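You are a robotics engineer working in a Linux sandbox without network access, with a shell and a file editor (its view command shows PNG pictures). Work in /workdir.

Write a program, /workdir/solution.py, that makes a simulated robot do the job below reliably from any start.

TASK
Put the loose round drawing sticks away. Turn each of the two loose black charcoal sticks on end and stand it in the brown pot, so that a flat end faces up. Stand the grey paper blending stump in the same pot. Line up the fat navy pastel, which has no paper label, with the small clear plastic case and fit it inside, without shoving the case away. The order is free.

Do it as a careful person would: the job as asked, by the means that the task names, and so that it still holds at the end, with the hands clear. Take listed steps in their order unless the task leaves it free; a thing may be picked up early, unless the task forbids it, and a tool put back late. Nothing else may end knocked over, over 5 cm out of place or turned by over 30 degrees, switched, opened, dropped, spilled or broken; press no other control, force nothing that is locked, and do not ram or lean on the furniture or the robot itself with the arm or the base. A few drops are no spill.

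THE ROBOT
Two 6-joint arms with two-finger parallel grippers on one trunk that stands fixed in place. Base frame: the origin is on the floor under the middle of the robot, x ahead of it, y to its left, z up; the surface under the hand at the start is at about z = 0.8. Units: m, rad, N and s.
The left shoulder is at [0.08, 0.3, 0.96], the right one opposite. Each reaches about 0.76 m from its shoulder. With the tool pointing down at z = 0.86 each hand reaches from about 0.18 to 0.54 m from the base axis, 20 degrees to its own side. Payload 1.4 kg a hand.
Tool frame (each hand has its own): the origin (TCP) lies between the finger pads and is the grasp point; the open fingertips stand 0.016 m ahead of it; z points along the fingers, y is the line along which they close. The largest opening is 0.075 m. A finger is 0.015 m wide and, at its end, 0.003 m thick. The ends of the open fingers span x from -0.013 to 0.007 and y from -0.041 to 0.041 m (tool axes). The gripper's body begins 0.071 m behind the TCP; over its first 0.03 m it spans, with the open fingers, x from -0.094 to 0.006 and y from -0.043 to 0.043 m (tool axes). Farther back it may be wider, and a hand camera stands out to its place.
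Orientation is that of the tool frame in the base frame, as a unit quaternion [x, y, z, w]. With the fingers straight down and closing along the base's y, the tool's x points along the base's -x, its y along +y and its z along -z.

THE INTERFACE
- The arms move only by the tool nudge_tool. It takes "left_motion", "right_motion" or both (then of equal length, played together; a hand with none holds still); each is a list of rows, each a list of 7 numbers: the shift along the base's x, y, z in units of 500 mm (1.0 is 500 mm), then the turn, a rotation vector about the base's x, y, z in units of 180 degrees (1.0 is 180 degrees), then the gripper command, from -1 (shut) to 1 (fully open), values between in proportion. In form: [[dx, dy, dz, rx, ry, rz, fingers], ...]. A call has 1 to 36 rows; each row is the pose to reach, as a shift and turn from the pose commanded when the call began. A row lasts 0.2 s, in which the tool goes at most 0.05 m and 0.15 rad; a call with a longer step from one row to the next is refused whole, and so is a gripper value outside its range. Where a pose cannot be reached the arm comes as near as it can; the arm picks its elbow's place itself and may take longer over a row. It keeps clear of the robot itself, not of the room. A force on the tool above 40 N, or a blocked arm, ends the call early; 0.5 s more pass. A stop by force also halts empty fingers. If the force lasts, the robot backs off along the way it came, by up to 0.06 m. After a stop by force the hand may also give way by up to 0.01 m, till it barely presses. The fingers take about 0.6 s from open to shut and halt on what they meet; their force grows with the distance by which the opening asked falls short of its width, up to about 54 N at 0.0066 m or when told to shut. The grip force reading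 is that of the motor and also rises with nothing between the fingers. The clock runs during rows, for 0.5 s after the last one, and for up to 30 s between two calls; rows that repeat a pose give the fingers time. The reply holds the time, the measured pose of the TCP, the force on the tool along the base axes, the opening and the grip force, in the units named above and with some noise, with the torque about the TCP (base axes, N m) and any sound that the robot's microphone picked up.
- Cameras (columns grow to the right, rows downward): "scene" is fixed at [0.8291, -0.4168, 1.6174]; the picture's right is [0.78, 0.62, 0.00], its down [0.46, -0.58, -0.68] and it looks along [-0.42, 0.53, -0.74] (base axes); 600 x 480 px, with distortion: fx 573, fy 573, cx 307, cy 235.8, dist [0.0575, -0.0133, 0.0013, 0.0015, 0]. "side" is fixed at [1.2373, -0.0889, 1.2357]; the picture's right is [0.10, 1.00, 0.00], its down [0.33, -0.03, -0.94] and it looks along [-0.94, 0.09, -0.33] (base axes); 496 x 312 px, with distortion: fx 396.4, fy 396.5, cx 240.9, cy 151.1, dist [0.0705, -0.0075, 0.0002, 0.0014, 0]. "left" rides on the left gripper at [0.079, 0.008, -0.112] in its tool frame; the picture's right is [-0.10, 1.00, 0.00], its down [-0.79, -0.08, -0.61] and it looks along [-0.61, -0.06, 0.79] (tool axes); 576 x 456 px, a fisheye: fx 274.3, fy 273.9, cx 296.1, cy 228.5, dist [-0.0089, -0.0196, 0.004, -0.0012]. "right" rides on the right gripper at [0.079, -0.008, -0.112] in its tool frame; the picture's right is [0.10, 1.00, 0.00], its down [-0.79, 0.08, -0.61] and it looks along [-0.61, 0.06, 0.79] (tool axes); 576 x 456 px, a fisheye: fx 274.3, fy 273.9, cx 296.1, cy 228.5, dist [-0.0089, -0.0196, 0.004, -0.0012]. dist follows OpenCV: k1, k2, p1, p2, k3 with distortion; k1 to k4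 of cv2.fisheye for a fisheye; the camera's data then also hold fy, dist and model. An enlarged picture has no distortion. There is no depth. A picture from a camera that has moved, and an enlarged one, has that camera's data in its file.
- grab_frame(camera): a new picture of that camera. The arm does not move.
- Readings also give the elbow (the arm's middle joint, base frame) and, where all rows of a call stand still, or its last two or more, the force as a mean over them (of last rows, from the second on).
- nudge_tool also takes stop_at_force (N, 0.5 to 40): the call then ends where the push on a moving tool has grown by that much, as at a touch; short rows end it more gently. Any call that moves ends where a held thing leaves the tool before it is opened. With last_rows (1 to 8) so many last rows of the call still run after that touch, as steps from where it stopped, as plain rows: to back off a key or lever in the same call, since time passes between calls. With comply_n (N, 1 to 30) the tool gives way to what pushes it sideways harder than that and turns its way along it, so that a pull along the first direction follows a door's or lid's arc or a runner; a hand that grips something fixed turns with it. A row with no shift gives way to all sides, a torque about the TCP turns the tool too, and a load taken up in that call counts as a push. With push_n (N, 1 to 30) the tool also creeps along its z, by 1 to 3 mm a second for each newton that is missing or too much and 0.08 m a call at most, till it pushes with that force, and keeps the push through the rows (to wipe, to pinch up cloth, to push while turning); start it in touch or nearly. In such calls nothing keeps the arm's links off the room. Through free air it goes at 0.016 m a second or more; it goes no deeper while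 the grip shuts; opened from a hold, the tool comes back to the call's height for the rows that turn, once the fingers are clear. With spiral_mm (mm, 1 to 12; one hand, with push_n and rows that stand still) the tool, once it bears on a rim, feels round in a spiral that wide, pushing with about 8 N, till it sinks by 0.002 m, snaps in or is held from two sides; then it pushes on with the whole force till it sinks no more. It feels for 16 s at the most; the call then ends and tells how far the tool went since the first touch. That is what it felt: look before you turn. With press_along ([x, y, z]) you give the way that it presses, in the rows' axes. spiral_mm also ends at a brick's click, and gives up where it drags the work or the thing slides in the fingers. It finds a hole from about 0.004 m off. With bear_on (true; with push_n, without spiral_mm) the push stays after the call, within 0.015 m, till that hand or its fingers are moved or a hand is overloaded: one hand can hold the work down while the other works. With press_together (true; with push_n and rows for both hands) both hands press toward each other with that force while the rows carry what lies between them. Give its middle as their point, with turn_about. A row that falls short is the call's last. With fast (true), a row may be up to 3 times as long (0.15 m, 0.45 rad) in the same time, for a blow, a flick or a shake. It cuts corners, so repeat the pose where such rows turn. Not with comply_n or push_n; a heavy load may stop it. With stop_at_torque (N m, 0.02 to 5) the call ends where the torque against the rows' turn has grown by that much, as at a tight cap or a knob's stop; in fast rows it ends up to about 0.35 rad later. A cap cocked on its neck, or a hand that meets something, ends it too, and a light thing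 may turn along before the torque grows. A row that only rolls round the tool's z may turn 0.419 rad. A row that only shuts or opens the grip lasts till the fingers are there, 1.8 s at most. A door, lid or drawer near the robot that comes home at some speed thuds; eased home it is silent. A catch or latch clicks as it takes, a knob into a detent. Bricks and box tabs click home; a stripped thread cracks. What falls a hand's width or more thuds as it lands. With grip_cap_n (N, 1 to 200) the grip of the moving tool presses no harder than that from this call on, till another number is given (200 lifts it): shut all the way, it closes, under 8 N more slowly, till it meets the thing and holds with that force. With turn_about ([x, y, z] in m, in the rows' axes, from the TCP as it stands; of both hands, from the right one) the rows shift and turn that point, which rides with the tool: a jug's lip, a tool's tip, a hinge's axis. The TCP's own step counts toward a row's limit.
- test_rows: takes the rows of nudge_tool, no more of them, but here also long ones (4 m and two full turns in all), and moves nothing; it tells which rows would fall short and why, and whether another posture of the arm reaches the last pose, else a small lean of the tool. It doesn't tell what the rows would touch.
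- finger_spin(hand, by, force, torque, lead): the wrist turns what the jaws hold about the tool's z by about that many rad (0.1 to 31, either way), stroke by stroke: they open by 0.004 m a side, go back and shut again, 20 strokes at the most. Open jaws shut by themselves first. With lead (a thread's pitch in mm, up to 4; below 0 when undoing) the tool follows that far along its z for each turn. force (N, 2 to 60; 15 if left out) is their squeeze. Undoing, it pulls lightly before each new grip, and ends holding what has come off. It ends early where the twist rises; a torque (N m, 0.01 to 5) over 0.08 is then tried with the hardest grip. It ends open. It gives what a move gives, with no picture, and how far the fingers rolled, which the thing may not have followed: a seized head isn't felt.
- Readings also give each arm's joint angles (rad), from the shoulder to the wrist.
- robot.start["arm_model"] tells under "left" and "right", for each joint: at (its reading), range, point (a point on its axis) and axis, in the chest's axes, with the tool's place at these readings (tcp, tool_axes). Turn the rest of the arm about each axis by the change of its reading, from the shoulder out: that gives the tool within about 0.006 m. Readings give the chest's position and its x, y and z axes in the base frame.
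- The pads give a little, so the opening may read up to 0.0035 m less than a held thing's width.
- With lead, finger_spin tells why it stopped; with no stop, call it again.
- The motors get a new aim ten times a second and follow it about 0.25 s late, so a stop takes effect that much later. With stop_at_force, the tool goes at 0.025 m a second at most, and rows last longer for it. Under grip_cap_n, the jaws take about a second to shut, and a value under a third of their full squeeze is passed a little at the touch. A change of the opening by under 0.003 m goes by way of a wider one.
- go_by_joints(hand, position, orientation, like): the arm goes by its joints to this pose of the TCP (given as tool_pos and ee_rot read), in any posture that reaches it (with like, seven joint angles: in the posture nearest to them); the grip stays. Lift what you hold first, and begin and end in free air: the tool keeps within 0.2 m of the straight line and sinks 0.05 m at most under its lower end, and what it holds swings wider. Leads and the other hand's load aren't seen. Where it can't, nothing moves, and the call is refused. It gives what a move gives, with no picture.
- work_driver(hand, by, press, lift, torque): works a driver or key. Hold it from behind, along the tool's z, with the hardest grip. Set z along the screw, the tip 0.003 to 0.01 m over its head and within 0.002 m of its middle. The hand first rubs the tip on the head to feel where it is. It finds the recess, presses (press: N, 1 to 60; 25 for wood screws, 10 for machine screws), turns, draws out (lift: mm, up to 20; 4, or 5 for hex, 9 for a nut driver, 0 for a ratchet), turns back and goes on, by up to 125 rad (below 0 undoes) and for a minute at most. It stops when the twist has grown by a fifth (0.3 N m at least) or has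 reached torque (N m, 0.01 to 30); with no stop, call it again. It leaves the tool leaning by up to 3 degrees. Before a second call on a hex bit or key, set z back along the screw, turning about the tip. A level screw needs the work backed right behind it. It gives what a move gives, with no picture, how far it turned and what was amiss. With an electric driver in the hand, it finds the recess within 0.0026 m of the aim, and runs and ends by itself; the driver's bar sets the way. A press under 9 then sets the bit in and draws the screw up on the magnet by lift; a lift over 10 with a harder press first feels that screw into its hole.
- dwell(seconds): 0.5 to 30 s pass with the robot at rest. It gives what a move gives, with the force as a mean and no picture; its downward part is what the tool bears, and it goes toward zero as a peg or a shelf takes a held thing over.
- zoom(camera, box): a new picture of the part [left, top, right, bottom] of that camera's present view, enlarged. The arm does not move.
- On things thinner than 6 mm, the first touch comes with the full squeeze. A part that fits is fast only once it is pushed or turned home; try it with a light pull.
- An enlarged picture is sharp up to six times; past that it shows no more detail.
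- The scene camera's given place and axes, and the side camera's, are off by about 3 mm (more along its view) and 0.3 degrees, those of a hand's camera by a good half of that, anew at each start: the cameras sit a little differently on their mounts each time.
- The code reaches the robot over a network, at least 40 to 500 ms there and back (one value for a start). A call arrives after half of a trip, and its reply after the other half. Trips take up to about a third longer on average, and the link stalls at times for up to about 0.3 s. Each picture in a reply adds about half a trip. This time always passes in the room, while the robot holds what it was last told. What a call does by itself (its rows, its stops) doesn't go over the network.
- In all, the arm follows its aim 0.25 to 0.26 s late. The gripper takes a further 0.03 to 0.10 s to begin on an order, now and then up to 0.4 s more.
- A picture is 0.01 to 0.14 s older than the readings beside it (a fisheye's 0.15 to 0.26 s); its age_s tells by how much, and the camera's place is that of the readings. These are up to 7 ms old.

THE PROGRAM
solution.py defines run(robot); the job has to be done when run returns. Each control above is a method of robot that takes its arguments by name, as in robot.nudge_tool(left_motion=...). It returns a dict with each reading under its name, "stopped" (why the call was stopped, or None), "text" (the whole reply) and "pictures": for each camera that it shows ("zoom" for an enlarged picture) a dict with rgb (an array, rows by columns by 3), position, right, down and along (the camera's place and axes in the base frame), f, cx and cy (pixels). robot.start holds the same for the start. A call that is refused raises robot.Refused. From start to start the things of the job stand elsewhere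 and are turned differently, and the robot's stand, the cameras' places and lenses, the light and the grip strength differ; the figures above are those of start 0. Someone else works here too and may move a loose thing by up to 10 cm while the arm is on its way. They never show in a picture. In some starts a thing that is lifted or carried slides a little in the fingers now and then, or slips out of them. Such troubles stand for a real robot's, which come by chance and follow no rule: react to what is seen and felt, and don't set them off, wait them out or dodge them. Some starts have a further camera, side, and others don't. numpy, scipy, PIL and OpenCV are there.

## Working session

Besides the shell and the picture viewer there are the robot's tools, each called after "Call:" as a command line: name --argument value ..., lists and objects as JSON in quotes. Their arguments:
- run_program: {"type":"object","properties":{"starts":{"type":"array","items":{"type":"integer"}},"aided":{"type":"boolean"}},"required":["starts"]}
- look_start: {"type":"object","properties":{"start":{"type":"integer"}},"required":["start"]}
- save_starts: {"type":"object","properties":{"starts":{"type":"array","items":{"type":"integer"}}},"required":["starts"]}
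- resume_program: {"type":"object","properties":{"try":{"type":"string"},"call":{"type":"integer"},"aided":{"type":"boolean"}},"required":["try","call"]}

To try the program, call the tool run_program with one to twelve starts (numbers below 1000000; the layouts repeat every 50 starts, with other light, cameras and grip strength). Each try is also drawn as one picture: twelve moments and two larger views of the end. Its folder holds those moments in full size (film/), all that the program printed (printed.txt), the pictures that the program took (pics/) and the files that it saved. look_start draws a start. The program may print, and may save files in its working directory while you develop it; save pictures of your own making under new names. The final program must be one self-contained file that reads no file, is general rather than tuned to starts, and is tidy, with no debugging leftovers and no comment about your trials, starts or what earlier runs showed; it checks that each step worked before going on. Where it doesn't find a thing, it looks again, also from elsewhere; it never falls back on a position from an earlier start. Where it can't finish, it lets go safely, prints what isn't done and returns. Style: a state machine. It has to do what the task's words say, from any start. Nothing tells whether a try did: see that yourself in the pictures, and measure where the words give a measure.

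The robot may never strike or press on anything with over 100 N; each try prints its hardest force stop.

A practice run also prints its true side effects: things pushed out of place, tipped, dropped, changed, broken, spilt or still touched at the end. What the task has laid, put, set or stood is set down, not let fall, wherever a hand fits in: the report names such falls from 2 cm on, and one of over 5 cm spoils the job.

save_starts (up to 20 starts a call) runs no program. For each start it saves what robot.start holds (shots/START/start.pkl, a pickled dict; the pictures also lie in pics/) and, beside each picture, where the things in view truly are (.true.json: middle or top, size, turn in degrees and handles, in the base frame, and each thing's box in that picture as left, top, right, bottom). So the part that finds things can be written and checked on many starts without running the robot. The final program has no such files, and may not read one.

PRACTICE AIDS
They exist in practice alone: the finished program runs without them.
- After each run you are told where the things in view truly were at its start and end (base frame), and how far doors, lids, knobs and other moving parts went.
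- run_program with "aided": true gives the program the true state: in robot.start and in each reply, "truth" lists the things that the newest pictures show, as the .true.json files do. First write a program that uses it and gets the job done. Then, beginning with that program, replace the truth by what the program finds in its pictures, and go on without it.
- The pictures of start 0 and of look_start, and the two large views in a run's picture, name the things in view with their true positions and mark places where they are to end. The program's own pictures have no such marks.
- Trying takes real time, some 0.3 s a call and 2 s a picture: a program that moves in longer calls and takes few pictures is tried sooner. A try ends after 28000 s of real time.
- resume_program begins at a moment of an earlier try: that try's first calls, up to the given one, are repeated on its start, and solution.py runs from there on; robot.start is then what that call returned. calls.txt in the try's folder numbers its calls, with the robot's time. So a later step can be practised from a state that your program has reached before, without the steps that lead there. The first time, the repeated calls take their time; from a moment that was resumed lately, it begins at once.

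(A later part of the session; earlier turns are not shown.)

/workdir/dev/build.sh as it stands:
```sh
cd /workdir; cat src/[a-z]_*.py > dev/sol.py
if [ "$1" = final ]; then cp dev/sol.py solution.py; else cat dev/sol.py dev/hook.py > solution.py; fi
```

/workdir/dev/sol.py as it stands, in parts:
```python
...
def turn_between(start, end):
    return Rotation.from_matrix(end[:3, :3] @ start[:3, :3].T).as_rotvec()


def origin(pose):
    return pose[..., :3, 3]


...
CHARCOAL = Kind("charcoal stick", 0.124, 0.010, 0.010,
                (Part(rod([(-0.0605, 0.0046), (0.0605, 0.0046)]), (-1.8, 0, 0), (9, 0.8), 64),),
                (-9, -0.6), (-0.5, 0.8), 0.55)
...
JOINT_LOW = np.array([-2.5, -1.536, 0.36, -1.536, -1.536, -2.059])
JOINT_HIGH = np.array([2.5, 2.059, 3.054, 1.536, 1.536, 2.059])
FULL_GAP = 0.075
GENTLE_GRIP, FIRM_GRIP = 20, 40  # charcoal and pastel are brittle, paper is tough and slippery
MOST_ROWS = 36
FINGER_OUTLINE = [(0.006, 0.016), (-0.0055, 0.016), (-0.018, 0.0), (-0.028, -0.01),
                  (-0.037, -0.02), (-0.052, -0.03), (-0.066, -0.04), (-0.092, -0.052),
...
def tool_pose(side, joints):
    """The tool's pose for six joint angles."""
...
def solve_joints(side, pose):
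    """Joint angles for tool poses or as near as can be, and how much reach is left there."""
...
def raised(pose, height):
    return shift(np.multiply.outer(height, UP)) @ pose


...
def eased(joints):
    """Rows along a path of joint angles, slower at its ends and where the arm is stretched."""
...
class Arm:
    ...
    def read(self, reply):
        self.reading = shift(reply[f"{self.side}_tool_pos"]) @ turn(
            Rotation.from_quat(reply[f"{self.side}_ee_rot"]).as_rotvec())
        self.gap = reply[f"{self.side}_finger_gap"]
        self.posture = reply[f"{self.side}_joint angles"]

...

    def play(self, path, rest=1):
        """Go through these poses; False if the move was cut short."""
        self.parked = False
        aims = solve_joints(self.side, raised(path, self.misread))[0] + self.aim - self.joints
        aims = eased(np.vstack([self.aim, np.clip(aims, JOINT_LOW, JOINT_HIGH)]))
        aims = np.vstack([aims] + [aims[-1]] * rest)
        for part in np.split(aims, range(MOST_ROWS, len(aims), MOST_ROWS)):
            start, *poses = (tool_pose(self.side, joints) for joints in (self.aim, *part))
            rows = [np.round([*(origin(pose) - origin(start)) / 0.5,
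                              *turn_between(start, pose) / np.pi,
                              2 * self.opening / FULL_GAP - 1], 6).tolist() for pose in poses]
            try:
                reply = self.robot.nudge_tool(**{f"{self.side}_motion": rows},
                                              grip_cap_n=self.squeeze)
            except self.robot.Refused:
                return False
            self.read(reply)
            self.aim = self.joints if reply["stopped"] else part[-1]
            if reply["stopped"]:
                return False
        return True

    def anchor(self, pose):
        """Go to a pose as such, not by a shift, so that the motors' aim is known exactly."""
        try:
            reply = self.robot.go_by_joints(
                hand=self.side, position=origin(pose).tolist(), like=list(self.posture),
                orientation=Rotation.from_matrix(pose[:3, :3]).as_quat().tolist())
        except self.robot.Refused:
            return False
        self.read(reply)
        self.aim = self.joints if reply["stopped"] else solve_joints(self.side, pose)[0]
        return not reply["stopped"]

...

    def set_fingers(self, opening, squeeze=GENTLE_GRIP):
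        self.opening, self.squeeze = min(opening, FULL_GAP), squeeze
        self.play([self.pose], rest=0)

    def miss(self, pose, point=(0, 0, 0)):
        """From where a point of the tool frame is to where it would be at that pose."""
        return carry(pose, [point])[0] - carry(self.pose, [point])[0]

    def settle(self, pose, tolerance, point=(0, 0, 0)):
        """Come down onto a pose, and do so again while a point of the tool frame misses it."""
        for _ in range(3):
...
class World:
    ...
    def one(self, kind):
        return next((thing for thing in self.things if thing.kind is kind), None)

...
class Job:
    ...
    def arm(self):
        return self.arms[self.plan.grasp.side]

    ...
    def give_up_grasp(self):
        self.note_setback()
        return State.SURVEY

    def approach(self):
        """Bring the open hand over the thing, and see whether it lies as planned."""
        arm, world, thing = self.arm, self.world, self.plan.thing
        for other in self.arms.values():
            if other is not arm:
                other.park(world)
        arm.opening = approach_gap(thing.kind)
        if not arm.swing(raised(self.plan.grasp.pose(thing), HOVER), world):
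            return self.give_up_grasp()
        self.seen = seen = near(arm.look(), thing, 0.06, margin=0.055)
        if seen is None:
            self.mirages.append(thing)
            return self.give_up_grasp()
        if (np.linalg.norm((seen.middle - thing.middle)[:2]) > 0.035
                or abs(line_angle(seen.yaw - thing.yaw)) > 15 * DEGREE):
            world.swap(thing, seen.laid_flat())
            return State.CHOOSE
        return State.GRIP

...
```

```bash
cd /workdir && cat src/d_plan.py; cat dev/hook.py
```

```text
# -------------------------------------------------------------------- planning

HOVER = 0.045
CASE_DEPTH = CASE.height - FLOOR
GRIP_OFFSET = {CHARCOAL: 0.047, STUMP: 0.042, PASTEL: 0.0}  # from the middle, away from the foot
STICK_PINCH = (0.0, 0.0, 0.011)
PASTEL_PINCH = (-0.003, 0.0, 0.014)  # shallow, so that the fingertips fit into the case too
ROLLS = np.arange(-18, 19, 3) * DEGREE


class World:
    """What stands on the table: the known things, the tall dark lid, and other clutter."""
    CELL = 0.004
    LID_TOP, CLUTTER_TOP = TABLE + 0.05, TABLE + 0.025

    def __init__(self, view, edge, things, setbacks):
        self.edge, self.things = edge, things
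        self.setbacks = setbacks  # (side, pose) of grasps that came to nothing
        grid = level_grid((0.5, 0), (0.45, 0.6), self.CELL, TABLE + 0.005)
        self.corner = grid[0, 0, :2]
        on_table = grid[..., 0] > edge + 0.02
        dark = np.all([view.sample(grid + UP * z)[..., 0] < view.dim for z in (0, 0.04)], 0)
        dark = cv2.morphologyEx(np.uint8(dark & on_table), cv2.MORPH_CLOSE, np.ones((3, 3)))
        self.to_lid = self.distances(cv2.morphologyEx(dark, cv2.MORPH_OPEN, np.ones((9, 9))))
        view = View(view.picture)
        for thing in things:
            view.hide(thing.surface, margin=7)
        marks = (np.abs(contrast_map(view.sample(grid + UP * 0.008), 20)) > (0.35, 0.16)).any(-1)
        self.to_clutter = self.distances(marks & on_table)

    def distances(self, mask):
        return cv2.distanceTransform(np.uint8(mask == 0), cv2.DIST_L2, 5) * self.CELL

    def room_over(self, distances, top, points):
        cells = np.clip(np.round((points[..., :2] - self.corner) / self.CELL).astype(int),
                        0, np.subtract(distances.shape, 1))
        return np.maximum(distances[cells[..., 0], cells[..., 1]], points[..., 2] - top)

    def room(self, points, without=None):
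        """How far sets of points keep from the lid and from the known things."""
        rooms = [np.maximum(thing.distance_to(points), points[..., 2] - TABLE - thing.kind.height)
                 for thing in self.things if thing is not without]
        return np.min([self.room_over(self.to_lid, self.LID_TOP, points), *rooms], (0, -1))

    def elbow_room(self, points):
        return self.room_over(self.to_clutter, self.CLUTTER_TOP, points).min(-1)

    def lets_pass(self, points):
        """Does a path keep as clear of everything as its ends allow?"""
        room = np.minimum(self.room(points), points[..., 2].min(-1) - self.CLUTTER_TOP)
        steps = np.arange(len(room))
        wanted = np.minimum(room[0] + 0.004 * steps, room[-1] + 0.004 * steps[::-1])
        return (room >= np.minimum(wanted, 0.035) - 0.005).all()

    def one(self, kind):
        return next((thing for thing in self.things if thing.kind is kind), None)

    def swap(self, old, new=None):
        self.things = [thing for thing in self.things if thing is not old] + [new] * bool(new)


@dataclass
class Grasp:
    """A way to hold a thing: which of its ends is the foot, and how the tool leans."""
    side: str
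    flip: float
    lean: float
    roll: float
    offset: float
    cost: float

    def pose(self, thing):
        return grasp_pose(thing.kind, thing.middle, thing.yaw + self.flip, self.lean, self.roll,
                          self.offset)

    def reachable_pose(self, thing):
        """The planned pose, leaned a little if the thing lies farther off than was thought."""
        less, aside = np.meshgrid(np.arange(0, 13, 1.5), np.arange(-9, 10, 1.5))
        poses = grasp_pose(thing.kind, thing.middle, np.full_like(less, thing.yaw + self.flip),
                           self.lean - less * DEGREE, self.roll + aside * DEGREE, self.offset)
        lack = np.maximum(0, 0.004 - spare_reach(self.side, poses, raised(poses, 0.03)))
        return poses.reshape(-1, 4, 4)[np.argmin(np.hypot(less, 1.5 * aside) + 3000 * lack)]


@dataclass
class Plan:
    """A thing to fetch. With a stopover, it is first laid down where it can be gripped better."""
    thing: Thing
    grasp: Grasp
    cost: float
    stopover: Thing = None


def approach_gap(kind):
    return {PASTEL: FULL_GAP, CASE: PASTEL.length + 0.012}.get(kind, kind.width + 0.024)


def grasp_pose(kind, middle, yaw, lean, roll, offset):
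    """The pastel is held by its ends, on the table as in the case. A stick is held from both
    sides, with the fingertips on the table and its foot toward the tool's x."""
    if kind not in STICKS:
        return pinned(tool_axes(yaw + np.pi / 2, lean, roll), PASTEL_PINCH, middle)
    pose = pinned(tool_axes(yaw, lean, roll), STICK_PINCH, middle - offset * heading(yaw))
    return raised(pose, -tip_height(pose, kind.width))


def shortfall(value, enough):
    return np.maximum(0, 1 - value / enough)**2


def awkwardness(world, side, poses, gap, without):
    """The cost of coming down to these poses: by reach, by neighbours, by the table's edge,
    and by how like they are to grasps that have failed."""
    spare = np.minimum(spare_reach(side, poses, raised(poses, HOVER + 0.01)), trunk_room(poses))
    points = carry(poses, hand_points(gap))
    room = world.room(points, without)
    inward = carry(poses, finger_points(gap)[:, 1])[..., 0].min(-1) - world.edge
    cost = (4 * shortfall(spare, 0.02) + 10 * shortfall(room, 0.014)
            + 3 * shortfall(world.elbow_room(points), 0.01)
            + np.minimum(3 * shortfall(inward, 0.012), 9))
    for failed in (pose for hand, pose in world.setbacks if hand == side):
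        unlikeness = (np.linalg.norm(origin(poses) - origin(failed), axis=-1) / 0.06
                      + np.linalg.norm(poses[..., :3, :3] - failed[:3, :3], axis=(-2, -1)))
        cost = cost + 4 * np.maximum(0, 1 - unlikeness)
    return np.where((spare > 0.003) & (room > -0.003), cost, np.inf)


def grasps(world, side, thing, leans, best_lean, offset=0.0):
    """The best grasp of a thing for each of its ends and each lean, the cheapest first."""
    flip, lean, roll = np.meshgrid((0, np.pi), np.multiply(leans, DEGREE), ROLLS, indexing="ij")
    poses = grasp_pose(thing.kind, thing.middle, thing.yaw + flip, lean, roll, offset)
    cost = (awkwardness(world, side, poses, approach_gap(thing.kind), thing)
            + (roll / DEGREE / (10 if thing.kind in STICKS else 5))**2
            + ((lean / DEGREE - best_lean) / (20 if thing.kind is PASTEL else 10))**2)
    best = [(*index, np.argmin(cost[index])) for index in np.ndindex(cost.shape[:2])]
    return sorted((Grasp(side, flip[i], lean[i], roll[i], offset, cost[i])
                   for i in best if np.isfinite(cost[i])), key=lambda grasp: grasp.cost)


def case_grasp(world, side):
    """How a hand would hold the pastel once it lies in the case; None if out of reach."""
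    return next(iter(grasps(world, side, world.one(CASE), range(-36, 1, 4), -12)), None)


def foot_of(held):
    return carry(held.pose, [[held.kind.length / 2, 0, 0]])[0]


def pot_poses(world, side, held, pot, slot, margin=0.005):
    """Tool poses from which to see the pot, to enter it and to stand a held stick in it.

    The first two sticks get to lean to either side, out of the way of the fingers. The tool
    points nearly level, and the less it is pitched down, the farther it reaches."""
    way = pot.middle - SHOULDERS[side]
    azimuth = np.arctan2(way[1], way[0])
    out, aside = heading(azimuth), heading(azimuth + np.pi / 2) * {0: 1, 1: -1}.get(slot, 0)
    upright = np.arctan2(held.pose[2, 0], held.pose[0, 0])
    rim, bottom = pot.middle + UP * POT.height / 2, pot.middle + UP * (FLOOR - POT.height / 2)

    def first_within_reach(options, margin=margin):
        pitch, place = map(np.array, zip(*options))
        poses = pinned(turn(np.cross(UP, aside) * 7 * DEGREE)
                       @ tool_axes(np.full_like(pitch, azimuth + np.pi), pitch - np.pi / 2),
                       foot_of(held), place)
        points = carry(poses, HAND_BODY)
        fine = ((spare_reach(side, poses) > margin) & (world.room(points) > 0.012)
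                & (points[..., 2].min(-1) > world.CLUTTER_TOP))
        return (poses[np.argmax(fine)], np.argmax(fine)) if fine.any() else (None, None)

    tilts = np.arange(-3, 13, 1.5) * DEGREE
    stances = [(max(upright - tilt, 8 * DEGREE), (0.005 - back) * aside - back * out)
               for tilt, back in [*zip(tilts, 0.03 * tilts), (tilts[-1], 0.012)]]
    seated, strain = first_within_reach([(pitch, bottom + foot) for pitch, foot in stances])
    if seated is None:
        return None
    pitch, foot = stances[strain]
    entry, _ = first_within_reach([
        (max(pitch - less, 0), rim + foot + 0.018 * UP - 0.02 * less * out)
        for less in np.arange(0, 22, 3) * DEGREE])
    lookout, _ = first_within_reach([
        (pitch, rim + 0.022 * UP - back * out + beside * np.cross(UP, out))
        for pitch, back in product(np.arange(38, 10, -3) * DEGREE, (0.13, 0.15))
        for beside in np.multiply((-0.07, 0.07), 1 if slot == 0 else -1)], max(margin, 0.012))
    if entry is None or lookout is None:
        return None
    return lookout, entry, seated, 0.3 * strain + 0.6 * max(strain - 5, 0)**2


def as_gripped(pose, thing, grasp):
    """A thing in the tool frame, with its x toward its foot, once the fingers have centred it."""
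    local = np.linalg.inv(pose) @ thing.pose @ turn(grasp.flip * UP)
    if thing.kind is PASTEL:
        return Thing(PASTEL, shift(origin(local) * [1, 0, 1]) @ turn(np.pi / 2 * UP))
    pitch = np.arctan2(local[2, 0], local[0, 0])
    return Thing(thing.kind, shift(origin(local) * [1, 0, 1]) @ turn([0, -pitch, 0]))


def direct_plans(world, thing, slot):
    """Ways to take a thing straight to where it belongs."""
    for side in SHOULDERS:
        if thing.kind is PASTEL:
            seat = case_grasp(world, side)
            for grasp in grasps(world, side, thing, range(-30, 16, 5), 0)[:1] if seat else ():
                yield Plan(thing, grasp, grasp.cost + seat.cost)
            continue
        for grasp in grasps(world, side, thing, (14, 18, 22), 22, GRIP_OFFSET[thing.kind])[:3]:
            held = as_gripped(grasp.pose(thing), thing, grasp)
            poses = pot_poses(world, side, held, world.one(POT), slot)
            if poses:
                yield Plan(thing, grasp, grasp.cost + poses[-1])


def stopovers(world, thing):
    """Free places for a thing, from which one hand or the other can grip it well."""
    kind = thing.kind
    x, y, yaw = np.meshgrid(np.arange(world.edge + 0.04, 0.56, 0.025), np.arange(-0.3, 0.4, 0.03),
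                            np.arange(0, 2 * np.pi, 15 * DEGREE))
    middle = np.stack([x, y, np.full_like(x, TABLE + kind.height / 2)], -1).reshape(-1, 3)
    yaw = yaw.reshape(-1)
    spine = np.linspace(-0.5, 0.5, 9)[:, None] * kind.length
    body = middle[:, None] + heading(yaw)[:, None] * spine
    cost = (10 * shortfall(world.room(body, thing), 0.045)
            + 6 * shortfall(world.elbow_room(body), 0.03)
            + 10 * shortfall(body[..., 0].min(-1) - world.edge, 0.06)
            + 6 * np.linalg.norm(middle - thing.middle, axis=1))
    poses = grasp_pose(kind, middle, yaw, np.full_like(yaw, 0 if kind is PASTEL else 22 * DEGREE),
                       np.zeros_like(yaw), GRIP_OFFSET[kind])
    for side in SHOULDERS:
        total = cost + awkwardness(world, side, poses, approach_gap(kind), thing) + 2 * shortfall(
            spare_reach(side, poses), 0.05)
        for i in np.argsort(total)[:60:6]:
            if np.isfinite(total[i]):
                yield total[i], Thing.on_table(kind, middle[i], yaw[i])


def stopover_plans(world, thing, slot):
    """Ways to lay a thing down elsewhere first, for a better grip or for the other hand."""
    leans = range(-30, 21, 5)
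    picks = {side: grasps(world, side, thing, leans, 10) for side in SHOULDERS}
    for cost, stopover in sorted(stopovers(world, thing), key=lambda option: option[0]):
        world.swap(thing, stopover)
        onward = min((plan.cost for plan in direct_plans(world, stopover, slot)), default=np.inf)
        lays = {side: grasps(world, side, stopover, leans, 10) for side in SHOULDERS}
        world.swap(stopover, thing)
        for side in SHOULDERS:
            for pick, lay in product(picks[side], lays[side]):
                if pick.lean == lay.lean and np.isfinite(onward):
                    place = Thing.on_table(thing.kind, stopover.middle, stopover.yaw + lay.flip)
                    yield Plan(thing, pick, 4 + cost + onward + (pick.cost + lay.cost) / 2, place)


def best_plan(world, thing, slot):
    plans = list(direct_plans(world, thing, slot))
    if not any(plan.cost < 9 for plan in plans):
        plans += stopover_plans(world, thing, slot)
    return min(plans, key=lambda plan: plan.cost, default=None)




# ======================= development hook (not part of the final program)
import pickle as _pk, time as _time, traceback as _tb, sys as _sys
_CALLS=open('moves.txt','w'); _LOG=open('log.txt','w'); _EV=[]; _S={'truth':[], 't':0,'n':0,'job':None,'npic':0}
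_N={CHARCOAL:'charcoal stick',STUMP:'paper blending stump',PASTEL:'fat pastel',CASE:'clear pastel case',POT:'brush water pot'}
def L(*a): print(*a,file=_LOG,flush=True)
def mm(v): return ','.join('%.0f'%(1000*x) for x in v)
def mm1(v): return ','.join('%.1f'%(1000*x) for x in v)
def _true(kind,at):
    c=[t for t in _S['truth'] if t['name']==_N[kind] and 'centre' in t]
    return min(c,key=lambda t:np.linalg.norm(np.array(t['centre'])-at),default=None)
def _ts(kind,at):
    t=_true(kind,at)
    return '' if t is None else ' T[%s %s y%.0f t%s%s]'%(kind.name[:2],mm(t['centre']),t.get('yaw',0),t.get('tilt',t.get('tilt_deg','')),' f%.0f'%(1000*t['foot_top_z'][0]) if kind in STICKS and 'foot_top_z' in t else '')
def TH(t): return 'None' if t is None else '%s %s y%.0f s%.2f'%(t.kind.name[:2],mm(t.middle),t.yaw/DEGREE,t.score)
class _R:
    def __init__(s,r): s._r=r; s.start=r.start; s.Refused=r.Refused; _S['truth']=r.start.get('truth',[])
    def __getattr__(s,n):
        f=getattr(s._r,n)
        def g(**k):
            r=f(**k); _S['n']+=1
            if r.get('truth'): _S['truth']=r['truth']
            _S['t']=r.get('time',_S['t'])
            for p in r.get('pictures',{}).values(): p['n']=_S['n']
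            if n=='nudge_tool':
                sd='left' if 'left_motion' in k else 'right'; rows=k[sd+'_motion']; p=np.array(r[sd+'_tool_pos']); q=_S.get(sd,np.array(s.start[sd+'_tool_pos'])); _S[sd]=p
                print('#%d t%.1f %s %s rows%d cmd %s got %s at %s F %s'%(_S['n'],r['time'],_sys._getframe(2).f_code.co_name+'<'+_sys._getframe(3).f_code.co_name+'<'+_sys._getframe(4).f_code.co_name,sd[0],len(rows),mm(np.array(rows[-1][:3])*0.5),mm(p-q),mm(p),np.round(r[sd+'_ft_force']).astype(int)),_held(),'|','el%.2f'%r[sd+'_joint angles'][3],'G%.0f'%r[sd+'_grasp_force'],' / '.join(x for x in r['text'].split('\n') if not x.startswith(('left_','right_','time','chest','truth')) and 'joints allow' not in x)[:400],file=_CALLS,flush=True)
            if r.get('stopped'): L('   STOPPED',r['stopped']); print('STOP',_S['n'],r['stopped'][:80])
            if 'sound' in r or 'heard' in r.get('text',''): L('   SOUND',r.get('sound'),r['text'][-120:])
            return r
        return g
def _wrap(owner,name,after):
    f=getattr(owner,name)
    def g(*a,**k):
        r=f(*a,**k)
        try: after(r,*a,**k)
        except Exception: L('hook error',_tb.format_exc()[-300:])
        return r
    setattr(owner,name,g)
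def _ev(tag,view,things,**k):
    _EV.append(dict(tag=tag,pic=view.picture,eye=view.eye,nan=np.packbits(np.isnan(view.colours[...,0])),things=[(t.kind.name,t.pose,t.score) for t in things if t],truth=_S['truth'],**k))
class _G:
    def __getattr__(s,n): return globals()[n]
    def __setattr__(s,n,v): globals()[n]=v
_M=_G()
def _a(r,view,exp,*a,**k):
    L('  near #%d'%view.picture['n'],TH(r),'d',mm1(r.middle-exp.middle) if r else '',_ts(exp.kind,exp.middle)); _ev('near',view,[r],exp=(exp.kind.name,exp.pose))
_wrap(_M,'near',_a)
_fh=follow_held
def follow_held(view,pose,held):
    v0=View(view.picture); v0.eye=view.eye; v0.colours=view.colours.copy()
    r=_fh(view,pose,held); w=Thing(r.kind,pose@r.pose,r.score); t=_true(r.kind,w.middle); o=''
    if t: o=' true-in-tool '+mm((np.array(t['centre'])-origin(pose))@pose[:3,:3])+' wt%.0f'%(np.arcsin(abs(w.pose[2,0]))/DEGREE)
    L('  held #%d'%view.picture['n'],mm1(held.middle),'->',mm1(r.middle),'b%.0f->%.0f'%tuple(np.arctan2(h.pose[2,0],np.hypot(h.pose[0,0],h.pose[1,0]))/DEGREE for h in (held,r)),'s%.2f'%r.score,o,_ts(r.kind,w.middle))
    _ev('held',v0,[w],tool=pose,exp=(held.kind.name,held.pose)); return r
def _a(r,view,exp,*a,**k):
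    L('  pot #%d'%view.picture['n'],TH(r),'d',mm(r.middle-exp.middle) if r else '','tilt',np.round(r.pose[:2,2]/DEGREE,1) if r else '',_ts(POT,exp.middle)); _ev('pot',view,[r],exp=(exp.kind.name,exp.pose))
_wrap(_M,'sight_pot',_a)
_wrap(_M,'has_gained',lambda r,a,b:(L('  gained',r),_EV.append(dict(tag='gain',a=np.float16(a),b=np.float16(b),r=r))))
def _held():
    j=_S['job']; o=''
    if j and j.held is not None and j.plan:
        at=carry(j.arm.pose,[j.held.middle])[0]; o=_ts(j.held.kind,at)+_ts(POT if j.held.kind in STICKS else CASE,at)
    return o
def _a(r,arm,pose,*a,**k): L('  swing' if not a or not isinstance(a[0],float) else '  settle','#%d'%_S['n'],arm.side[0],r,'to',mm(origin(pose)),'miss',mm1(arm.miss(pose)),'gap%.1f'%(1000*arm.gap))
_wrap(Arm,'swing',_a); _wrap(Arm,'settle',_a)
_wrap(Arm,'touch_table',lambda r,arm,pose:L('  touch #%d'%_S['n'],r,'misread %.1f'%(1000*arm.misread),'miss',mm1(arm.miss(pose))))
_wrap(Arm,'lower',lambda r,arm,*a:L('  lower #%d left %.1f'%(_S['n'],1000*r),_held()))
_wrap(Arm,'wiggle',lambda r,arm,*a:L('  wiggle #%d'%_S['n'],mm(origin(arm.pose)),_held()))
def _a(r,view,exp,*a,**k):
    L('  case #%d'%view.picture['n'],TH(r),_ts(CASE,exp.middle)); _ev('case',view,[r],exp=(exp.kind.name,exp.pose))
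_wrap(_M,'sight_case',_a)
_sf=Arm.set_fingers
def _set(arm,o,*a):
    b=_held() if o else ''; _sf(arm,o,*a); L('  fingers #%d'%_S['n'],'%.0f gap %.1f'%(1000*o,1000*arm.gap),'at',mm(origin(arm.pose)),b,'=>',_held())
Arm.set_fingers=_set
_go=Arm.go
def _g(arm,*p,**k):
    r=_go(arm,*p,**k)
    if _sys._getframe(1).f_code.co_name not in ('settle','touch_table','rise','lower') or _sys._getframe(2).f_code.co_name in('stand','insert') and _sys._getframe(1).f_code.co_name=='rise': L('  go #%d'%_S['n'],'miss',mm1(arm.miss(p[-1])),_held())
    return r
Arm.go=_g
_wrap(Job,'spot',lambda r,j,scene,kind,*a:L('  spot',kind.name[:2],' | '.join(TH(t) for t in r)))
_wrap(Job,'enlarge',lambda r,j,scene,p:_ev('zoom',r,[],at=p.mean(0)))
_wrap(Job,'grab',lambda r,j,c:_ev(c,r,[]))
def _a(r,j):
    if r is None: return
    p=_true(PASTEL,j.seen.middle); c=_true(CASE,j.seen.middle); o=''
    if p and c:
        y=np.radians(c['yaw']); y+=np.pi*(np.cos(y-j.seen.yaw)<0)
        o='true '+mm((np.array(p['centre'])-c['centre']-UP*0.002)@turn(y*UP)[:3,:3])+' ct%s'%c.get('tilt')
    L('  GAUGE',mm1(r),o)
_wrap(Job,'gauge',_a)
def _st(name):
    f=getattr(Job,name)
    def g(j):
        _S['job']=j; L('%s #%d t=%.0f'%(name.upper(),_S['n'],_S['t'])); _S.setdefault('seq',[]).append(name[:2]); r=f(j)
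        if name=='choose' and r is State.APPROACH:
            p=j.plan; g=p.grasp; L('  plan',TH(p.thing),g.side,'b%.0f r%.0f cost %.1f'%(g.lean/DEGREE,g.roll/DEGREE,p.cost),'via '+TH(p.stopover) if p.stopover else '')
        if name=='survey': L('  edge %.3f'%j.world.edge,'stood',len(j.stood),'boxed',j.boxed,'things',len(j.world.things))
        return r
    setattr(Job,name,g)
for _n in ('survey','choose','approach','grip','stand','align','insert','relocate','lay','finish'): _st(_n)
_run=run
def run(robot):
    try: _run(_R(robot))
    except Exception: L(_tb.format_exc()); print(_tb.format_exc()[-600:])
    finally:
        print(' '.join(s for s in _S.get('seq',[]) if s not in('su','ch','fi')),'t=%.0f'%_S['t']); _pk.dump(_EV,open('ev.pkl','wb'))
```

```bash
cd /workdir && cat src/b_vision.py | sed -n 1,140p; cat dev/s1.py; ls runs | tr '\n' ' '
```

```text
# ------------------------------------------------------------------ the things

def rod(profile):
    """Surface points of a body round the x axis, from (x, radius) pairs."""
    around = np.linspace(0, 2 * np.pi, 24, endpoint=False)
    return np.array([[x, r * np.cos(a), r * np.sin(a)] for x, r in profile for a in around])


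def vase(profile):
    """Surface points of a body round the z axis, from (z, radius) pairs."""
    return rod(profile)[:, ::-1]


def box(length, width, height, corner):
    """Surface points of a box with rounded upright edges."""
    return np.array([[sx * (length / 2 - corner + corner * np.cos(a)),
                      sy * (width / 2 - corner + corner * np.sin(a)), sz * height / 2]
                     for sx, sy, sz in product((-1, 1), repeat=3)
                     for a in np.linspace(0, np.pi / 2, 4)])


@dataclass(frozen=True, eq=False)
class Part:
    """A convex piece of a thing. Its cue weighs by how much it is lighter, bluer, and either
    lighter or darker than its surroundings; steps beyond its limits belong to other things."""
    points: np.ndarray
    cue: tuple
    limits: tuple
    probes: int

    def step(self, inner, outer, dim):
        """How much a change of colour looks like this part's edge (-1 to 1); NaN if hidden."""
        change = inner - outer
        value = np.tanh(change @ np.float32(self.cue[:2]) + self.cue[2] * np.abs(change[..., 0]))
        value[(np.abs(change) > self.limits).any(-1)] = 0
        value[outer[..., 0] < dim] = 0.15
        return value


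@dataclass(frozen=True, eq=False)
class Kind:
    """A sort of thing, with the ranges by which its colour differs from the table's."""
    name: str
    length: float
    width: float
    height: float
    parts: tuple
    lightness: tuple
    blueness: tuple
    least_score: float

    def suits(self, contrast):
        light, blue = np.moveaxis(contrast, -1, 0)
        return ((self.lightness[0] < light) & (light < self.lightness[1])
                & (self.blueness[0] < blue) & (blue < self.blueness[1]))


CHARCOAL = Kind("charcoal stick", 0.124, 0.010, 0.010,
                (Part(rod([(-0.0605, 0.0046), (0.0605, 0.0046)]), (-1.8, 0, 0), (9, 0.8), 64),),
                (-9, -0.6), (-0.5, 0.8), 0.55)
STUMP = Kind("blending stump", 0.145, 0.014, 0.014,
             (Part(rod([(-0.0725, 0.001), (-0.052, 0.007), (0.052, 0.007), (0.0725, 0.001)]),
                   (0, 6, 4), (1.5, 0.45), 56),),
             (-1.1, 0.8), (-0.15, 0.45), 0.5)
STUMP_TIPS = tuple(Part(rod([(x, 0.005)]), (-2.5, 0, 0), (9, 0.6), 7) for x in (-0.0585, 0.0585))
PASTEL = Kind("navy pastel", 0.051, 0.023, 0.023,
              (Part(rod([(-0.0252, 0.009), (-0.024, 0.0107), (0.024, 0.0107), (0.0252, 0.009)]),
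                    (0, 2.2, 0), (9, 9), 48),),
              (-2.6, 0), (0.4, 9), 0.5)
CASE = Kind("clear case", 0.112, 0.032, 0.027,
            (Part(box(0.1106, 0.031, 0.025, 0.003) + 0.001 * UP, (-1, 20, 0), (0.45, 0.3), 96),),
            (-0.4, 0.35), (-0.04, 0.3), 0.45)
POT = Kind("pot", 0.075, 0.075, 0.085,
           (Part(vase([(-0.0425, 0.028), (-0.0275, 0.0325), (0.0025, 0.0375), (0.0425, 0.037)]),
                 (0, -6, 1.5), (9, 9), 64),
            Part(vase([(0.0425, 0.033)]), (-2, 0, 0), (9, 9), 32)),
           (-3, 0.9), (-9, 0.3), 0.45)
STICKS = (CHARCOAL, STUMP)


@dataclass(eq=False)
class Thing:
    """A thing as seen. Its pose lies at its middle, with x along its length."""
    kind: Kind
    pose: np.ndarray
    score: float = 0.0

    @classmethod
    def on_table(cls, kind, place, yaw):
        return cls(kind, shift([*place[:2], TABLE + kind.height / 2]) @ turn(yaw * UP))

    @property
    def middle(self):
        return origin(self.pose)

    @property
    def yaw(self):
        return np.arctan2(self.pose[1, 0], self.pose[0, 0])

    @property
    def surface(self):
        return carry(self.pose, np.concatenate([part.points for part in self.kind.parts]))

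    def laid_flat(self):
        """The same thing at the height of the table."""
        return Thing(self.kind, Thing.on_table(self.kind, self.middle, self.yaw).pose, self.score)

    def distance_to(self, points):
        """Level distance from points to the thing's footprint, taken as a capsule."""
        offset = (np.asarray(points) - self.middle)[..., :2]
        axis = heading(self.yaw)[:2]
        half = (self.kind.length - self.kind.width) / 2
        along = np.clip(offset @ axis, -half, half)
        return np.linalg.norm(offset - along[..., None] * axis, axis=-1) - self.kind.width / 2

    def coincides(self, other):
        parallel = self.kind is POT or abs(line_angle(self.yaw - other.yaw)) < 0.25
        return parallel and self.distance_to(other.middle) < 0.003


# ---------------------------------------------------------------------- seeing

class View:
    """One picture, with its camera's geometry and its colours as lightness and blueness."""

    def __init__(self, picture, eye=None):
        self.picture = picture
        self.eye = np.asarray(picture["position"] if eye is None else eye, float)
        self.axes = np.array([picture["right"], picture["down"], picture["along"]], float)
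        logs = np.log(cv2.GaussianBlur(picture["rgb"].astype(np.float32), (0, 0), 0.7) + 8)
        self.colours = np.dstack([logs.mean(2), logs[..., 2] - logs[..., :2].mean(2)])
        self.dim = np.percentile(self.colours[..., 0], 90) - 1.3
        self.rides = picture.get("model") == "fisheye"  # only the hands carry fisheyes
        if self.rides:
            rows, columns = np.indices(logs.shape[:2])
            radius = np.hypot(columns - picture["cx"], rows - picture["cy"])
            self.colours[radius > 1.02 * picture["f"]] = np.nan

    def pixels(self, points):
        picture = self.picture
import sys,re,glob
for a in sys.argv[1:]:
  for run in sorted(glob.glob('/workdir/runs/%s*'%a),key=lambda r:(r.split('_')[0],int(r.split('start')[1]))):
    L=open(run+'/log.txt').read().split('\n'); o=run.split('/')[-1]+': '; st=''
    for i,l in enumerate(L):
        if re.match('[A-Z]+ #',l): st=l.split()[0]
        if st=='STAND' and l.startswith('  pot'): o+='p'+(re.findall(r' s(0\.\d+)',l) or ['None'])[0][1:]+' '
        if st=='STAND' and 'lower' in l: o+='L%s/f%s '%(l.split()[3],(re.findall(r' f(\d+)',l) or ['?'])[0])
        if st=='INSERT' and 'GAUGE' in l: o+='G%s(%s) '%(','.join('%.0f'%float(x) for x in l.split()[1].split(',')[1:]),','.join(l.split()[3].split(',')[1:]) if 'true' in l else '')
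        if st=='INSERT' and 'fingers' in l and ' 63 ' in l: o+='rel%s '%(re.findall(r'T\[na \S+,(\d+)',l) or ['?'])[0]
        if 'STOPPED' in l: o+='STOP@%s '%st
        if 'near' in l and 'None' in l: o+='None@%s '%st
        if 'touch' in l and 'False' in l: o+='touchFalse '
        if 'gained False' in l: o+='NOGAIN '
        if 'Traceback' in l: o+='CRASH '
    print(o)
004_start0 005_start0 006_start0 007_start0 007_start1 008_start1 008_start12 008_start18 008_start2 008_start20 008_start22 008_start3 008_start5 008_start6 008_start7 008_start8 008_start9 009_start0 010_start0 010_start1 010_start2 010_start3 010_start4 010_start5 011_start5 012_start1 012_start10 012_start14 012_start18 012_start21 012_start4 012_start5 012_start7 013_start13 013_start23 013_start25 013_start30 013_start38 013_start39 013_start43 013_start45 014_start11 014_start15 014_start23 014_start25 014_start27 014_start39 014_start8 014_start9 015_start8 016_start8 017_start25 018_start11 018_start14 018_start25 018_start30 018_start39 018_start45 018_start8 018_start9 019_start16 019_start17 019_start19 019_start24 019_start26 019_start28 019_start29 019_start31 019_start32 019_start33 019_start34 019_start35 020_start11 020_start19 020_start36 020_start37 020_start40 020_start41 020_start42 020_start44 020_start46 020_start47 020_start48 020_start49 021_start1000 021_start1001 021_start1005 021_start1007 021_start1010 021_start1012 021_start1013 021_start1021 021_start1023 021_start1027 021_start1038 021_start1043 022_start108 022_start111 022_start116 022_start125 022_start126 022_start129 022_start132 022_start141 022_start142 022_start145 022_start146 022_start147 023_start129 024_start146 025_start111 026_start146 027_start111 028_start111 029_start111 030_start111 031_start111 032_start108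 032_start125 032_start126 032_start129 032_start147 032_start203 032_start218 032_start233 032_start244 032_start256 032_start40 032_start49 033_start233 034_start233 035_start233 036_start233 
```

```bash
cd /workdir && cat solution.py; for r in 033 034 035 036; do echo == $r; cat runs/${r}_start233/printed.txt | head -40; done; grep -h "set_fingers" runs/032*/moves.txt | grep -o "T\[ch.*G[0-9]*" | sed 's/.*G//' | tr '\n' ' '
```

```text
def run(robot):
    def go(gaps,cap,side='left'): return robot.nudge_tool(**{side+'_motion':[[0,0,0,0,0,0,2*g/75-1] for g in gaps]},grip_cap_n=cap)
    for side in ('left',):
      for gaps,cap in (([16,11.5,6,6],20),([16,16,16,11.5,6,6],20),([16,11.5,6,6],200),([16,12,6.5,6.5],200),([22,17,12,12,6,6],20)):
        o=[]
        for i in range(8):
            go([34-0.7*i],cap,side); r=go(gaps,cap,side); o.append('%.1f/%.0f'%(1000*r[side+'_finger_gap'],r[side+'_grasp_force']))
        print(side,gaps,cap,*o,'t%.0f'%r['time'])
== 033
0.006 20 9.2/18 8.8/36 9.2/19 8.8/38 8.8/20 8.8/36 t119
0.0055 20 8.8/31 8.8/36 8.8/20 8.8/35 8.8/20 8.8/35 t139
0 7 8.8/31 9.2/20 8.8/29 9.2/19 4.4/25 4.8/9 t160
0 12 4.4/13 4.4/14 4.4/14 4.1/60 4.4/14 4.4/15 t184
0 16 4.4/20 4.4/19 4.4/19 4.4/21 4.4/20 4.4/18 t206
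0.004 16 7.1/0 4.1/60 6.5/0 4.4/14 4.1/52 4.1/59 t228
== 034
left [0.0075] 200 9.5/10 9.2/14 8.8/36 9.5/10 9.2/14 8.8/34 t111
left [0.016, 0.0115, 0.0075, 0.0075] 200 9.5/9 9.2/15 9.5/9 9.2/14 9.5/9 9.2/14 t129
left [0.0075] 20 9.2/14 8.8/34 10.9/0 9.5/10 13.3/0 8.8/36 t149
left [0.007] 200 8.8/36 8.8/36 8.8/36 8.8/37 8.8/36 8.8/36 t162
left [0.007] 30 8.8/32 9.2/11 9.2/15 8.8/35 8.8/32 8.8/39 t179
right [0.0075] 200 6.5/0 7.1/0 8.2/0 t186
right [0.016, 0.0115, 0.0075, 0.0075] 200 8.2/0 8.5/0 6.8/0 t195
right [0.0075] 20 9.5/0 7.1/0 10.2/0 t205
right [0.007] 200 6.1/0 6.5/0 6.8/0 t211
right [0.007] 30 9.2/0 6.5/0 6.8/0 t219
== 035
left [16, 11.5, 6.5, 6.5] 200 9.2/20 9.2/18 9.2/18 9.2/17 9.2/17 9.2/18 9.2/17 9.2/17 t120
left [18, 14, 10, 6.5, 6.5] 200 9.2/18 8.8/29 8.8/30 8.8/30 8.8/31 8.8/30 9.2/17 9.2/16 t145
left [17, 13, 9.5, 6, 6] 200 8.8/39 8.8/25 8.8/30 8.8/30 8.8/31 8.8/31 8.8/31 8.8/30 t184
left [22, 18, 14, 10.5, 7, 7] 200 8.8/36 8.8/36 8.8/36 9.2/12 9.2/18 9.2/13 9.2/16 9.2/18 t212
left [16.5, 13, 9.5, 6, 6] 30 8.8/28 8.8/30 8.8/31 8.8/33 8.8/30 8.8/32 8.8/32 8.8/32 t242
left [15, 12, 9, 6, 6] 200 8.8/19 8.8/40 8.8/21 8.8/40 9.2/19 8.8/34 9.2/20 8.8/39 t265
== 036
left [16, 11.5, 6, 6] 20 9.2/18 8.8/36 8.8/38 8.8/20 8.8/29 8.8/30 8.8/36 8.8/20 t127
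left [16, 16, 16, 11.5, 6, 6] 20 8.8/30 8.8/36 8.8/28 8.8/39 8.8/31 8.8/31 8.8/37 9.2/20 t158
left [16, 11.5, 6, 6] 200 8.8/39 9.2/21 8.8/40 9.2/20 8.8/40 9.2/21 8.8/40 8.8/21 t180
left [16, 12, 6.5, 6.5] 200 9.2/18 9.2/17 9.2/17 9.2/17 9.2/18 9.2/17 9.2/17 9.2/18 t201
left [22, 17, 12, 12, 6, 6] 20 8.8/27 8.8/35 8.8/38 8.8/20 8.8/29 8.8/31 8.8/37 9.2/22 t231
0 16 0 0 31 0 36 0 17 0 21 0 16 0 18 0 17 0 31 0 17 0 28 0 17 0 34 0 16 0 39 0 16 0 23 0 18 0 29 0 16 0 17 0 20 0 17 0 19 0 15 
```

```bash
cd /workdir && for r in runs/0{18,19,20,21,22,32}_*; do echo "$(basename $r): $(tail -n 3 $r/printed.txt | tr '\n' ' ' | cut -c1-200)"; done | grep -E " la| re|STOP|Not done"
```

```text
018_start14: Everything is put away. ap gr st ap gr al in ap gr st ap gr la ap gr st t=404 
018_start25: Everything is put away. ap gr st ap gr la ap gr st ap gr al in ap gr la ap ap gr la ap gr st t=444 
018_start39: Everything is put away. ap gr st ap gr al in ap gr st ap gr st la ap gr st t=411 
018_start45: Everything is put away. ap gr st ap gr st ap gr la ap gr st ap gr al in t=398 
018_start8: Everything is put away. ap gr st ap gr st ap gr al in ap gr la ap gr st t=352 
018_start9: Everything is put away. ap gr st ap ap gr al in ap gr la ap gr st ap gr st t=347 
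019_start24: Everything is put away. ap gr st ap gr st re st ap gr st ap gr al in t=302 
019_start29: STOP 125 stopped in row 3 (left hand): the force on the tool passed its limit at 40 N (th Everything is put away. ap gr st ap gr st ap gr st ap gr al in t=336 
019_start33: Everything is put away. ap gr st ap gr st ap gr al in ap gr la ap ap gr la ap gr st t=385 
020_start37: Everything is put away. ap gr st ap gr st ap gr al in ap gr la ap gr st t=292 
020_start40: Everything is put away. ap gr st ap gr st la ap gr la ap gr st ap gr st ap gr al in t=382 
022_start108: STOP 60 stopped in row 8 (left hand): the held thing left the tool; the commanded pose i Everything is put away. ap gr st ap gr la ap gr st ap gr al in ap gr st t=295 
022_start125: STOP 156 stopped in row 8 (left hand): the held thing left the tool; the commanded pose i Everything is put away. ap gr st ap gr la ap gr st ap gr al in ap gr la ap gr la ap gr st t=385 
022_start126: Everything is put away. ap gr st ap gr st re st ap gr st ap gr al in t=350 
022_start129: STOP 180 stopped in row 25 (left hand): the held thing left the tool; the commanded pose  Not done: a blending stump is not seen to stand in the pot ap gr st ap gr st ap gr st la ap gr al in al in ap 
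022_start145: Everything is put away. ap gr st ap gr st ap gr la ap gr st ap gr al in t=371 
022_start147: STOP 90 stopped in row 8 (left hand): the held thing left the tool; the commanded pose i Everything is put away. ap gr st ap gr st ap gr st la ap gr st ap gr al in t=349 
032_start125: Everything is put away. ap gr st ap gr la ap gr st ap gr al in ap ap gr la ap gr st t=367 
032_start233: Everything is put away. ap gr st ap gr st ap gr al in ap ap gr la ap gr st t=353 
032_start40: Everything is put away. ap gr st ap gr st ap gr la ap gr st ap gr al in t=313 
```

```bash
cd /workdir && cat > solution.py <<'E'
def run(robot):
    def go(gaps,cap,side='left'): return robot.nudge_tool(**{side+'_motion':[[0,0,0,0,0,0,2*g/75-1] for g in gaps]},grip_cap_n=cap)
    side='left'
    f=lambda r:'%.1f/%.1f'%(1000*r[side+'_finger_gap'],r[side+'_grasp_force'])
    for cap in (20,20,16):
        o=[]
        for i in range(8):
            go([34-0.7*i],20,side); a=go([16,12,6.5,6.5],200,side); b=go([0],cap); c=go([0,0,0],cap); o.append(f(a)+'>'+f(b)+'>'+f(c))
        print(cap,*o,'t%.0f'%c['time'])
E
```

```text
(no output)
```

Call:
resume_program --try "032_start233" --call 54

```text
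start 233: the program ran to its end; ended at 214 s after 96 calls; force stops 0; side effects: charcoal is still touched; picture: runs/037_start233/film.png
truly, at the start (base frame, m): charcoal stick middle [0.513, 0.079, 0.805], turned 86.0 degrees; brush water pot middle [0.744, 0.101, 0.842], turned 21.0 degrees; charcoal stick middle [0.365, 0.088, 0.805], turned -87.0 degrees; paper blending stump middle [0.419, 0.297, 0.807], turned 174.0 degrees; fat pastel middle [0.386, -0.157, 0.811], turned 23.0 degrees; clear case top [0.426, 0.014, 0.804], turned 89.0 degrees; green working pastel middle [0.644, 0.277, 0.812], turned -7.0 degrees; blue working pastel middle [0.644, 0.349, 0.812], turned -7.0 degrees; pastel dish middle [0.65, 0.33, 0.807], turned -94.0 degrees; yellow working pastel middle [0.656, 0.313, 0.812], turned -1.0 degrees; square pastel middle [0.61, -0.451, 0.815], turned -90.0 degrees; red working pastel middle [0.656, 0.385, 0.812], turned -1.0 degrees; square pastel middle [0.63, -0.45, 0.815], turned -90.0 degrees; clear pastel case middle [0.426, 0.014, 0.813], turned 89.0 degrees; square pastel middle [0.61, -0.498, 0.815], turned -89.0 degrees; square pastel middle [0.65, -0.45, 0.815], turned -90.0 degrees
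truly, at the end (base frame, m): charcoal stick middle [0.758, 0.12, 0.866], turned 56.0 degrees; brush water pot middle [0.744, 0.101, 0.842], turned 20.0 degrees; charcoal stick middle [0.357, 0.086, 0.805], turned -88.0 degrees; paper blending stump middle [0.419, 0.297, 0.807], turned 174.0 degrees; fat pastel middle [0.386, -0.157, 0.811], turned 23.0 degrees; clear case top [0.426, 0.014, 0.804], turned 89.0 degrees; clear pastel case middle [0.426, 0.014, 0.813], turned 89.0 degrees; green working pastel middle [0.644, 0.277, 0.812], turned -7.0 degrees; yellow working pastel middle [0.656, 0.313, 0.812], turned -1.0 degrees; pastel dish middle [0.65, 0.33, 0.807], turned -94.0 degrees; blue working pastel middle [0.644, 0.349, 0.812], turned -7.0 degrees; red working pastel middle [0.656, 0.385, 0.812], turned -1.0 degrees; square pastel middle [0.61, -0.451, 0.815], turned -90.0 degrees; square pastel middle [0.61, -0.498, 0.815], turned -89.0 degrees; square pastel middle [0.61, -0.404, 0.815], turned -90.0 degrees; square pastel middle [0.61, -0.544, 0.815], turned -90.0 degrees
20 9.2/20.4>9.2/20.2>8.8/20.9 9.2/17.9>9.2/17.9>9.2/18.2 9.2/17.3>9.2/17.6>9.2/17.6 9.2/17.1>9.2/17.5>9.2/17.2 9.2/17.4>9.2/16.7>9.2/16.8 9.2/17.3>9.2/17.5>9.2/17.2 9.2/17.2>9.2/16.7>9.2/17.0 9.2/17.2>9.2/17.7>9.2/17.7 t137
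20 9.2/17.8>9.2/16.9>9.2/16.7 9.2/17.5>9.2/17.4>9.2/17.6 9.2/17.6>9.2/17.8>9.2/17.8 9.2/17.4>9.2/17.0>9.2/17.5 9.2/17.2>9.2/17.1>9.2/17.7 9.2/17.4>9.2/16.9>9.2/18.1 9.2/16.9>9.2/17.5>9.2/17.6 9.2/17.8>9.2/17.2>9.2/18.0 t176
16 9.2/17.2>9.2/17.1>9.2/17.3 9.2/17.3>9.2/18.0>9.2/17.3 9.2/17.4>9.2/17.4>9.2/17.7 9.2/17.7>9.2/17.4>9.2/17.6 9.2/17.9>9.2/17.9>9.2/17.3 9.2/17.4>9.2/17.3>9.2/16.8 9.2/17.7>9.2/17.4>9.2/17.1 8.8/38.0>8.8/37.6>8.8/38.3 t214
```

```bash
cd /workdir && python - <<'E'
import re
p='src/c_arm.py'; s=open(p).read()
old=s[s.index('    def play(self, path, rest=1):'):s.index('    def anchor(self, pose):')]
new='''    def send(self, aims, openings, squeeze):
        """One call that takes the motors through joint angles; False if it was cut short."""
        self.parked = False
        start, *poses = (tool_pose(self.side, joints) for joints in (self.aim, *aims))
        rows = [np.round([*(origin(pose) - origin(start)) / 0.5, *turn_between(start, pose) / np.pi,
                          2 * opening / FULL_GAP - 1], 6).tolist()
                for pose, opening in zip(poses, np.broadcast_to(openings, len(poses)))]
        try:
            reply = self.robot.nudge_tool(**{f"{self.side}_motion": rows}, grip_cap_n=squeeze)
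        except self.robot.Refused:
            return False
        self.read(reply)
        self.aim = self.joints if reply["stopped"] else aims[-1]
        return not reply["stopped"]

    def play(self, path, rest=1):
        """Go through these poses; False if the move was cut short."""
        aims = solve_joints(self.side, raised(path, self.misread))[0] + self.aim - self.joints
        aims = eased(np.vstack([self.aim, np.clip(aims, JOINT_LOW, JOINT_HIGH)]))
        aims = np.vstack([aims] + [aims[-1]] * rest)
        return all(self.send(part, self.opening, self.squeeze)
                   for part in np.split(aims, range(MOST_ROWS, len(aims), MOST_ROWS)))

'''
s=s.replace(old,new)
old=s[s.index('    def set_fingers('):s.index('    def miss(')]
new='''    def set_fingers(self, opening, squeeze=GENTLE_GRIP):
        self.opening, self.squeeze = min(opening, FULL_GAP), squeeze
        self.send([self.aim], self.opening, squeeze)

    def meet(self, width):
        """Close in short steps to just under a width, so that the first touch is a soft one."""
        openings = width + np.array([0.006, 0.002, -0.0035, -0.0035])
        self.send([self.aim] * len(openings), openings, NO_CAP)

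'''
s=s.replace(old,new)
s=s.replace("MOST_ROWS = 36\n","NO_CAP = 200\nMOST_ROWS = 36\n")
open(p,'w').write(s)
p='src/e_job.py'; s=open(p).read()
s=s.replace("""            return self.give_up_grasp()
        arm.set_fingers(0)
""","""            return self.give_up_grasp()
        if thing.kind is CHARCOAL:
            arm.meet(CHARCOAL.width)
        arm.set_fingers(0)
""")
open(p,'w').write(s)
p='dev/hook.py'; s=open(p).read()
s=s.replace("_sys._getframe(2).f_code.co_name+'<'+_sys._getframe(3).f_code.co_name+'<'+_sys._getframe(4).f_code.co_name","'<'.join([x for x in (_sys._getframe(i).f_code.co_name for i in range(2,7)) if x not in ('<genexpr>','play','g','_g')][:3])")
open(p,'w').write(s)
E
sh dev/build.sh; awk 'length>100{print FILENAME": "FNR": "length}' src/*.py; python -m pyflakes dev/sol.py; grep -n "_getframe" dev/hook.py | cut -c1-250
```

```text
28:                print('#%d t%.1f %s %s rows%d cmd %s got %s at %s F %s'%(_S['n'],r['time'],'<'.join([x for x in (_sys._getframe(i).f_code.co_name for i in range(2,7)) if x not in ('<genexpr>','play','g','_g')][:3]),sd[0],len(rows),mm(np.array(rows
81:    if _sys._getframe(1).f_code.co_name not in ('settle','touch_table','rise','lower') or _sys._getframe(2).f_code.co_name in('stand','insert') and _sys._getframe(1).f_code.co_name=='rise': L('  go #%d'%_S['n'],'miss',mm1(arm.miss(p[-1])),_held())
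python3.13: No module named pyflakes
```

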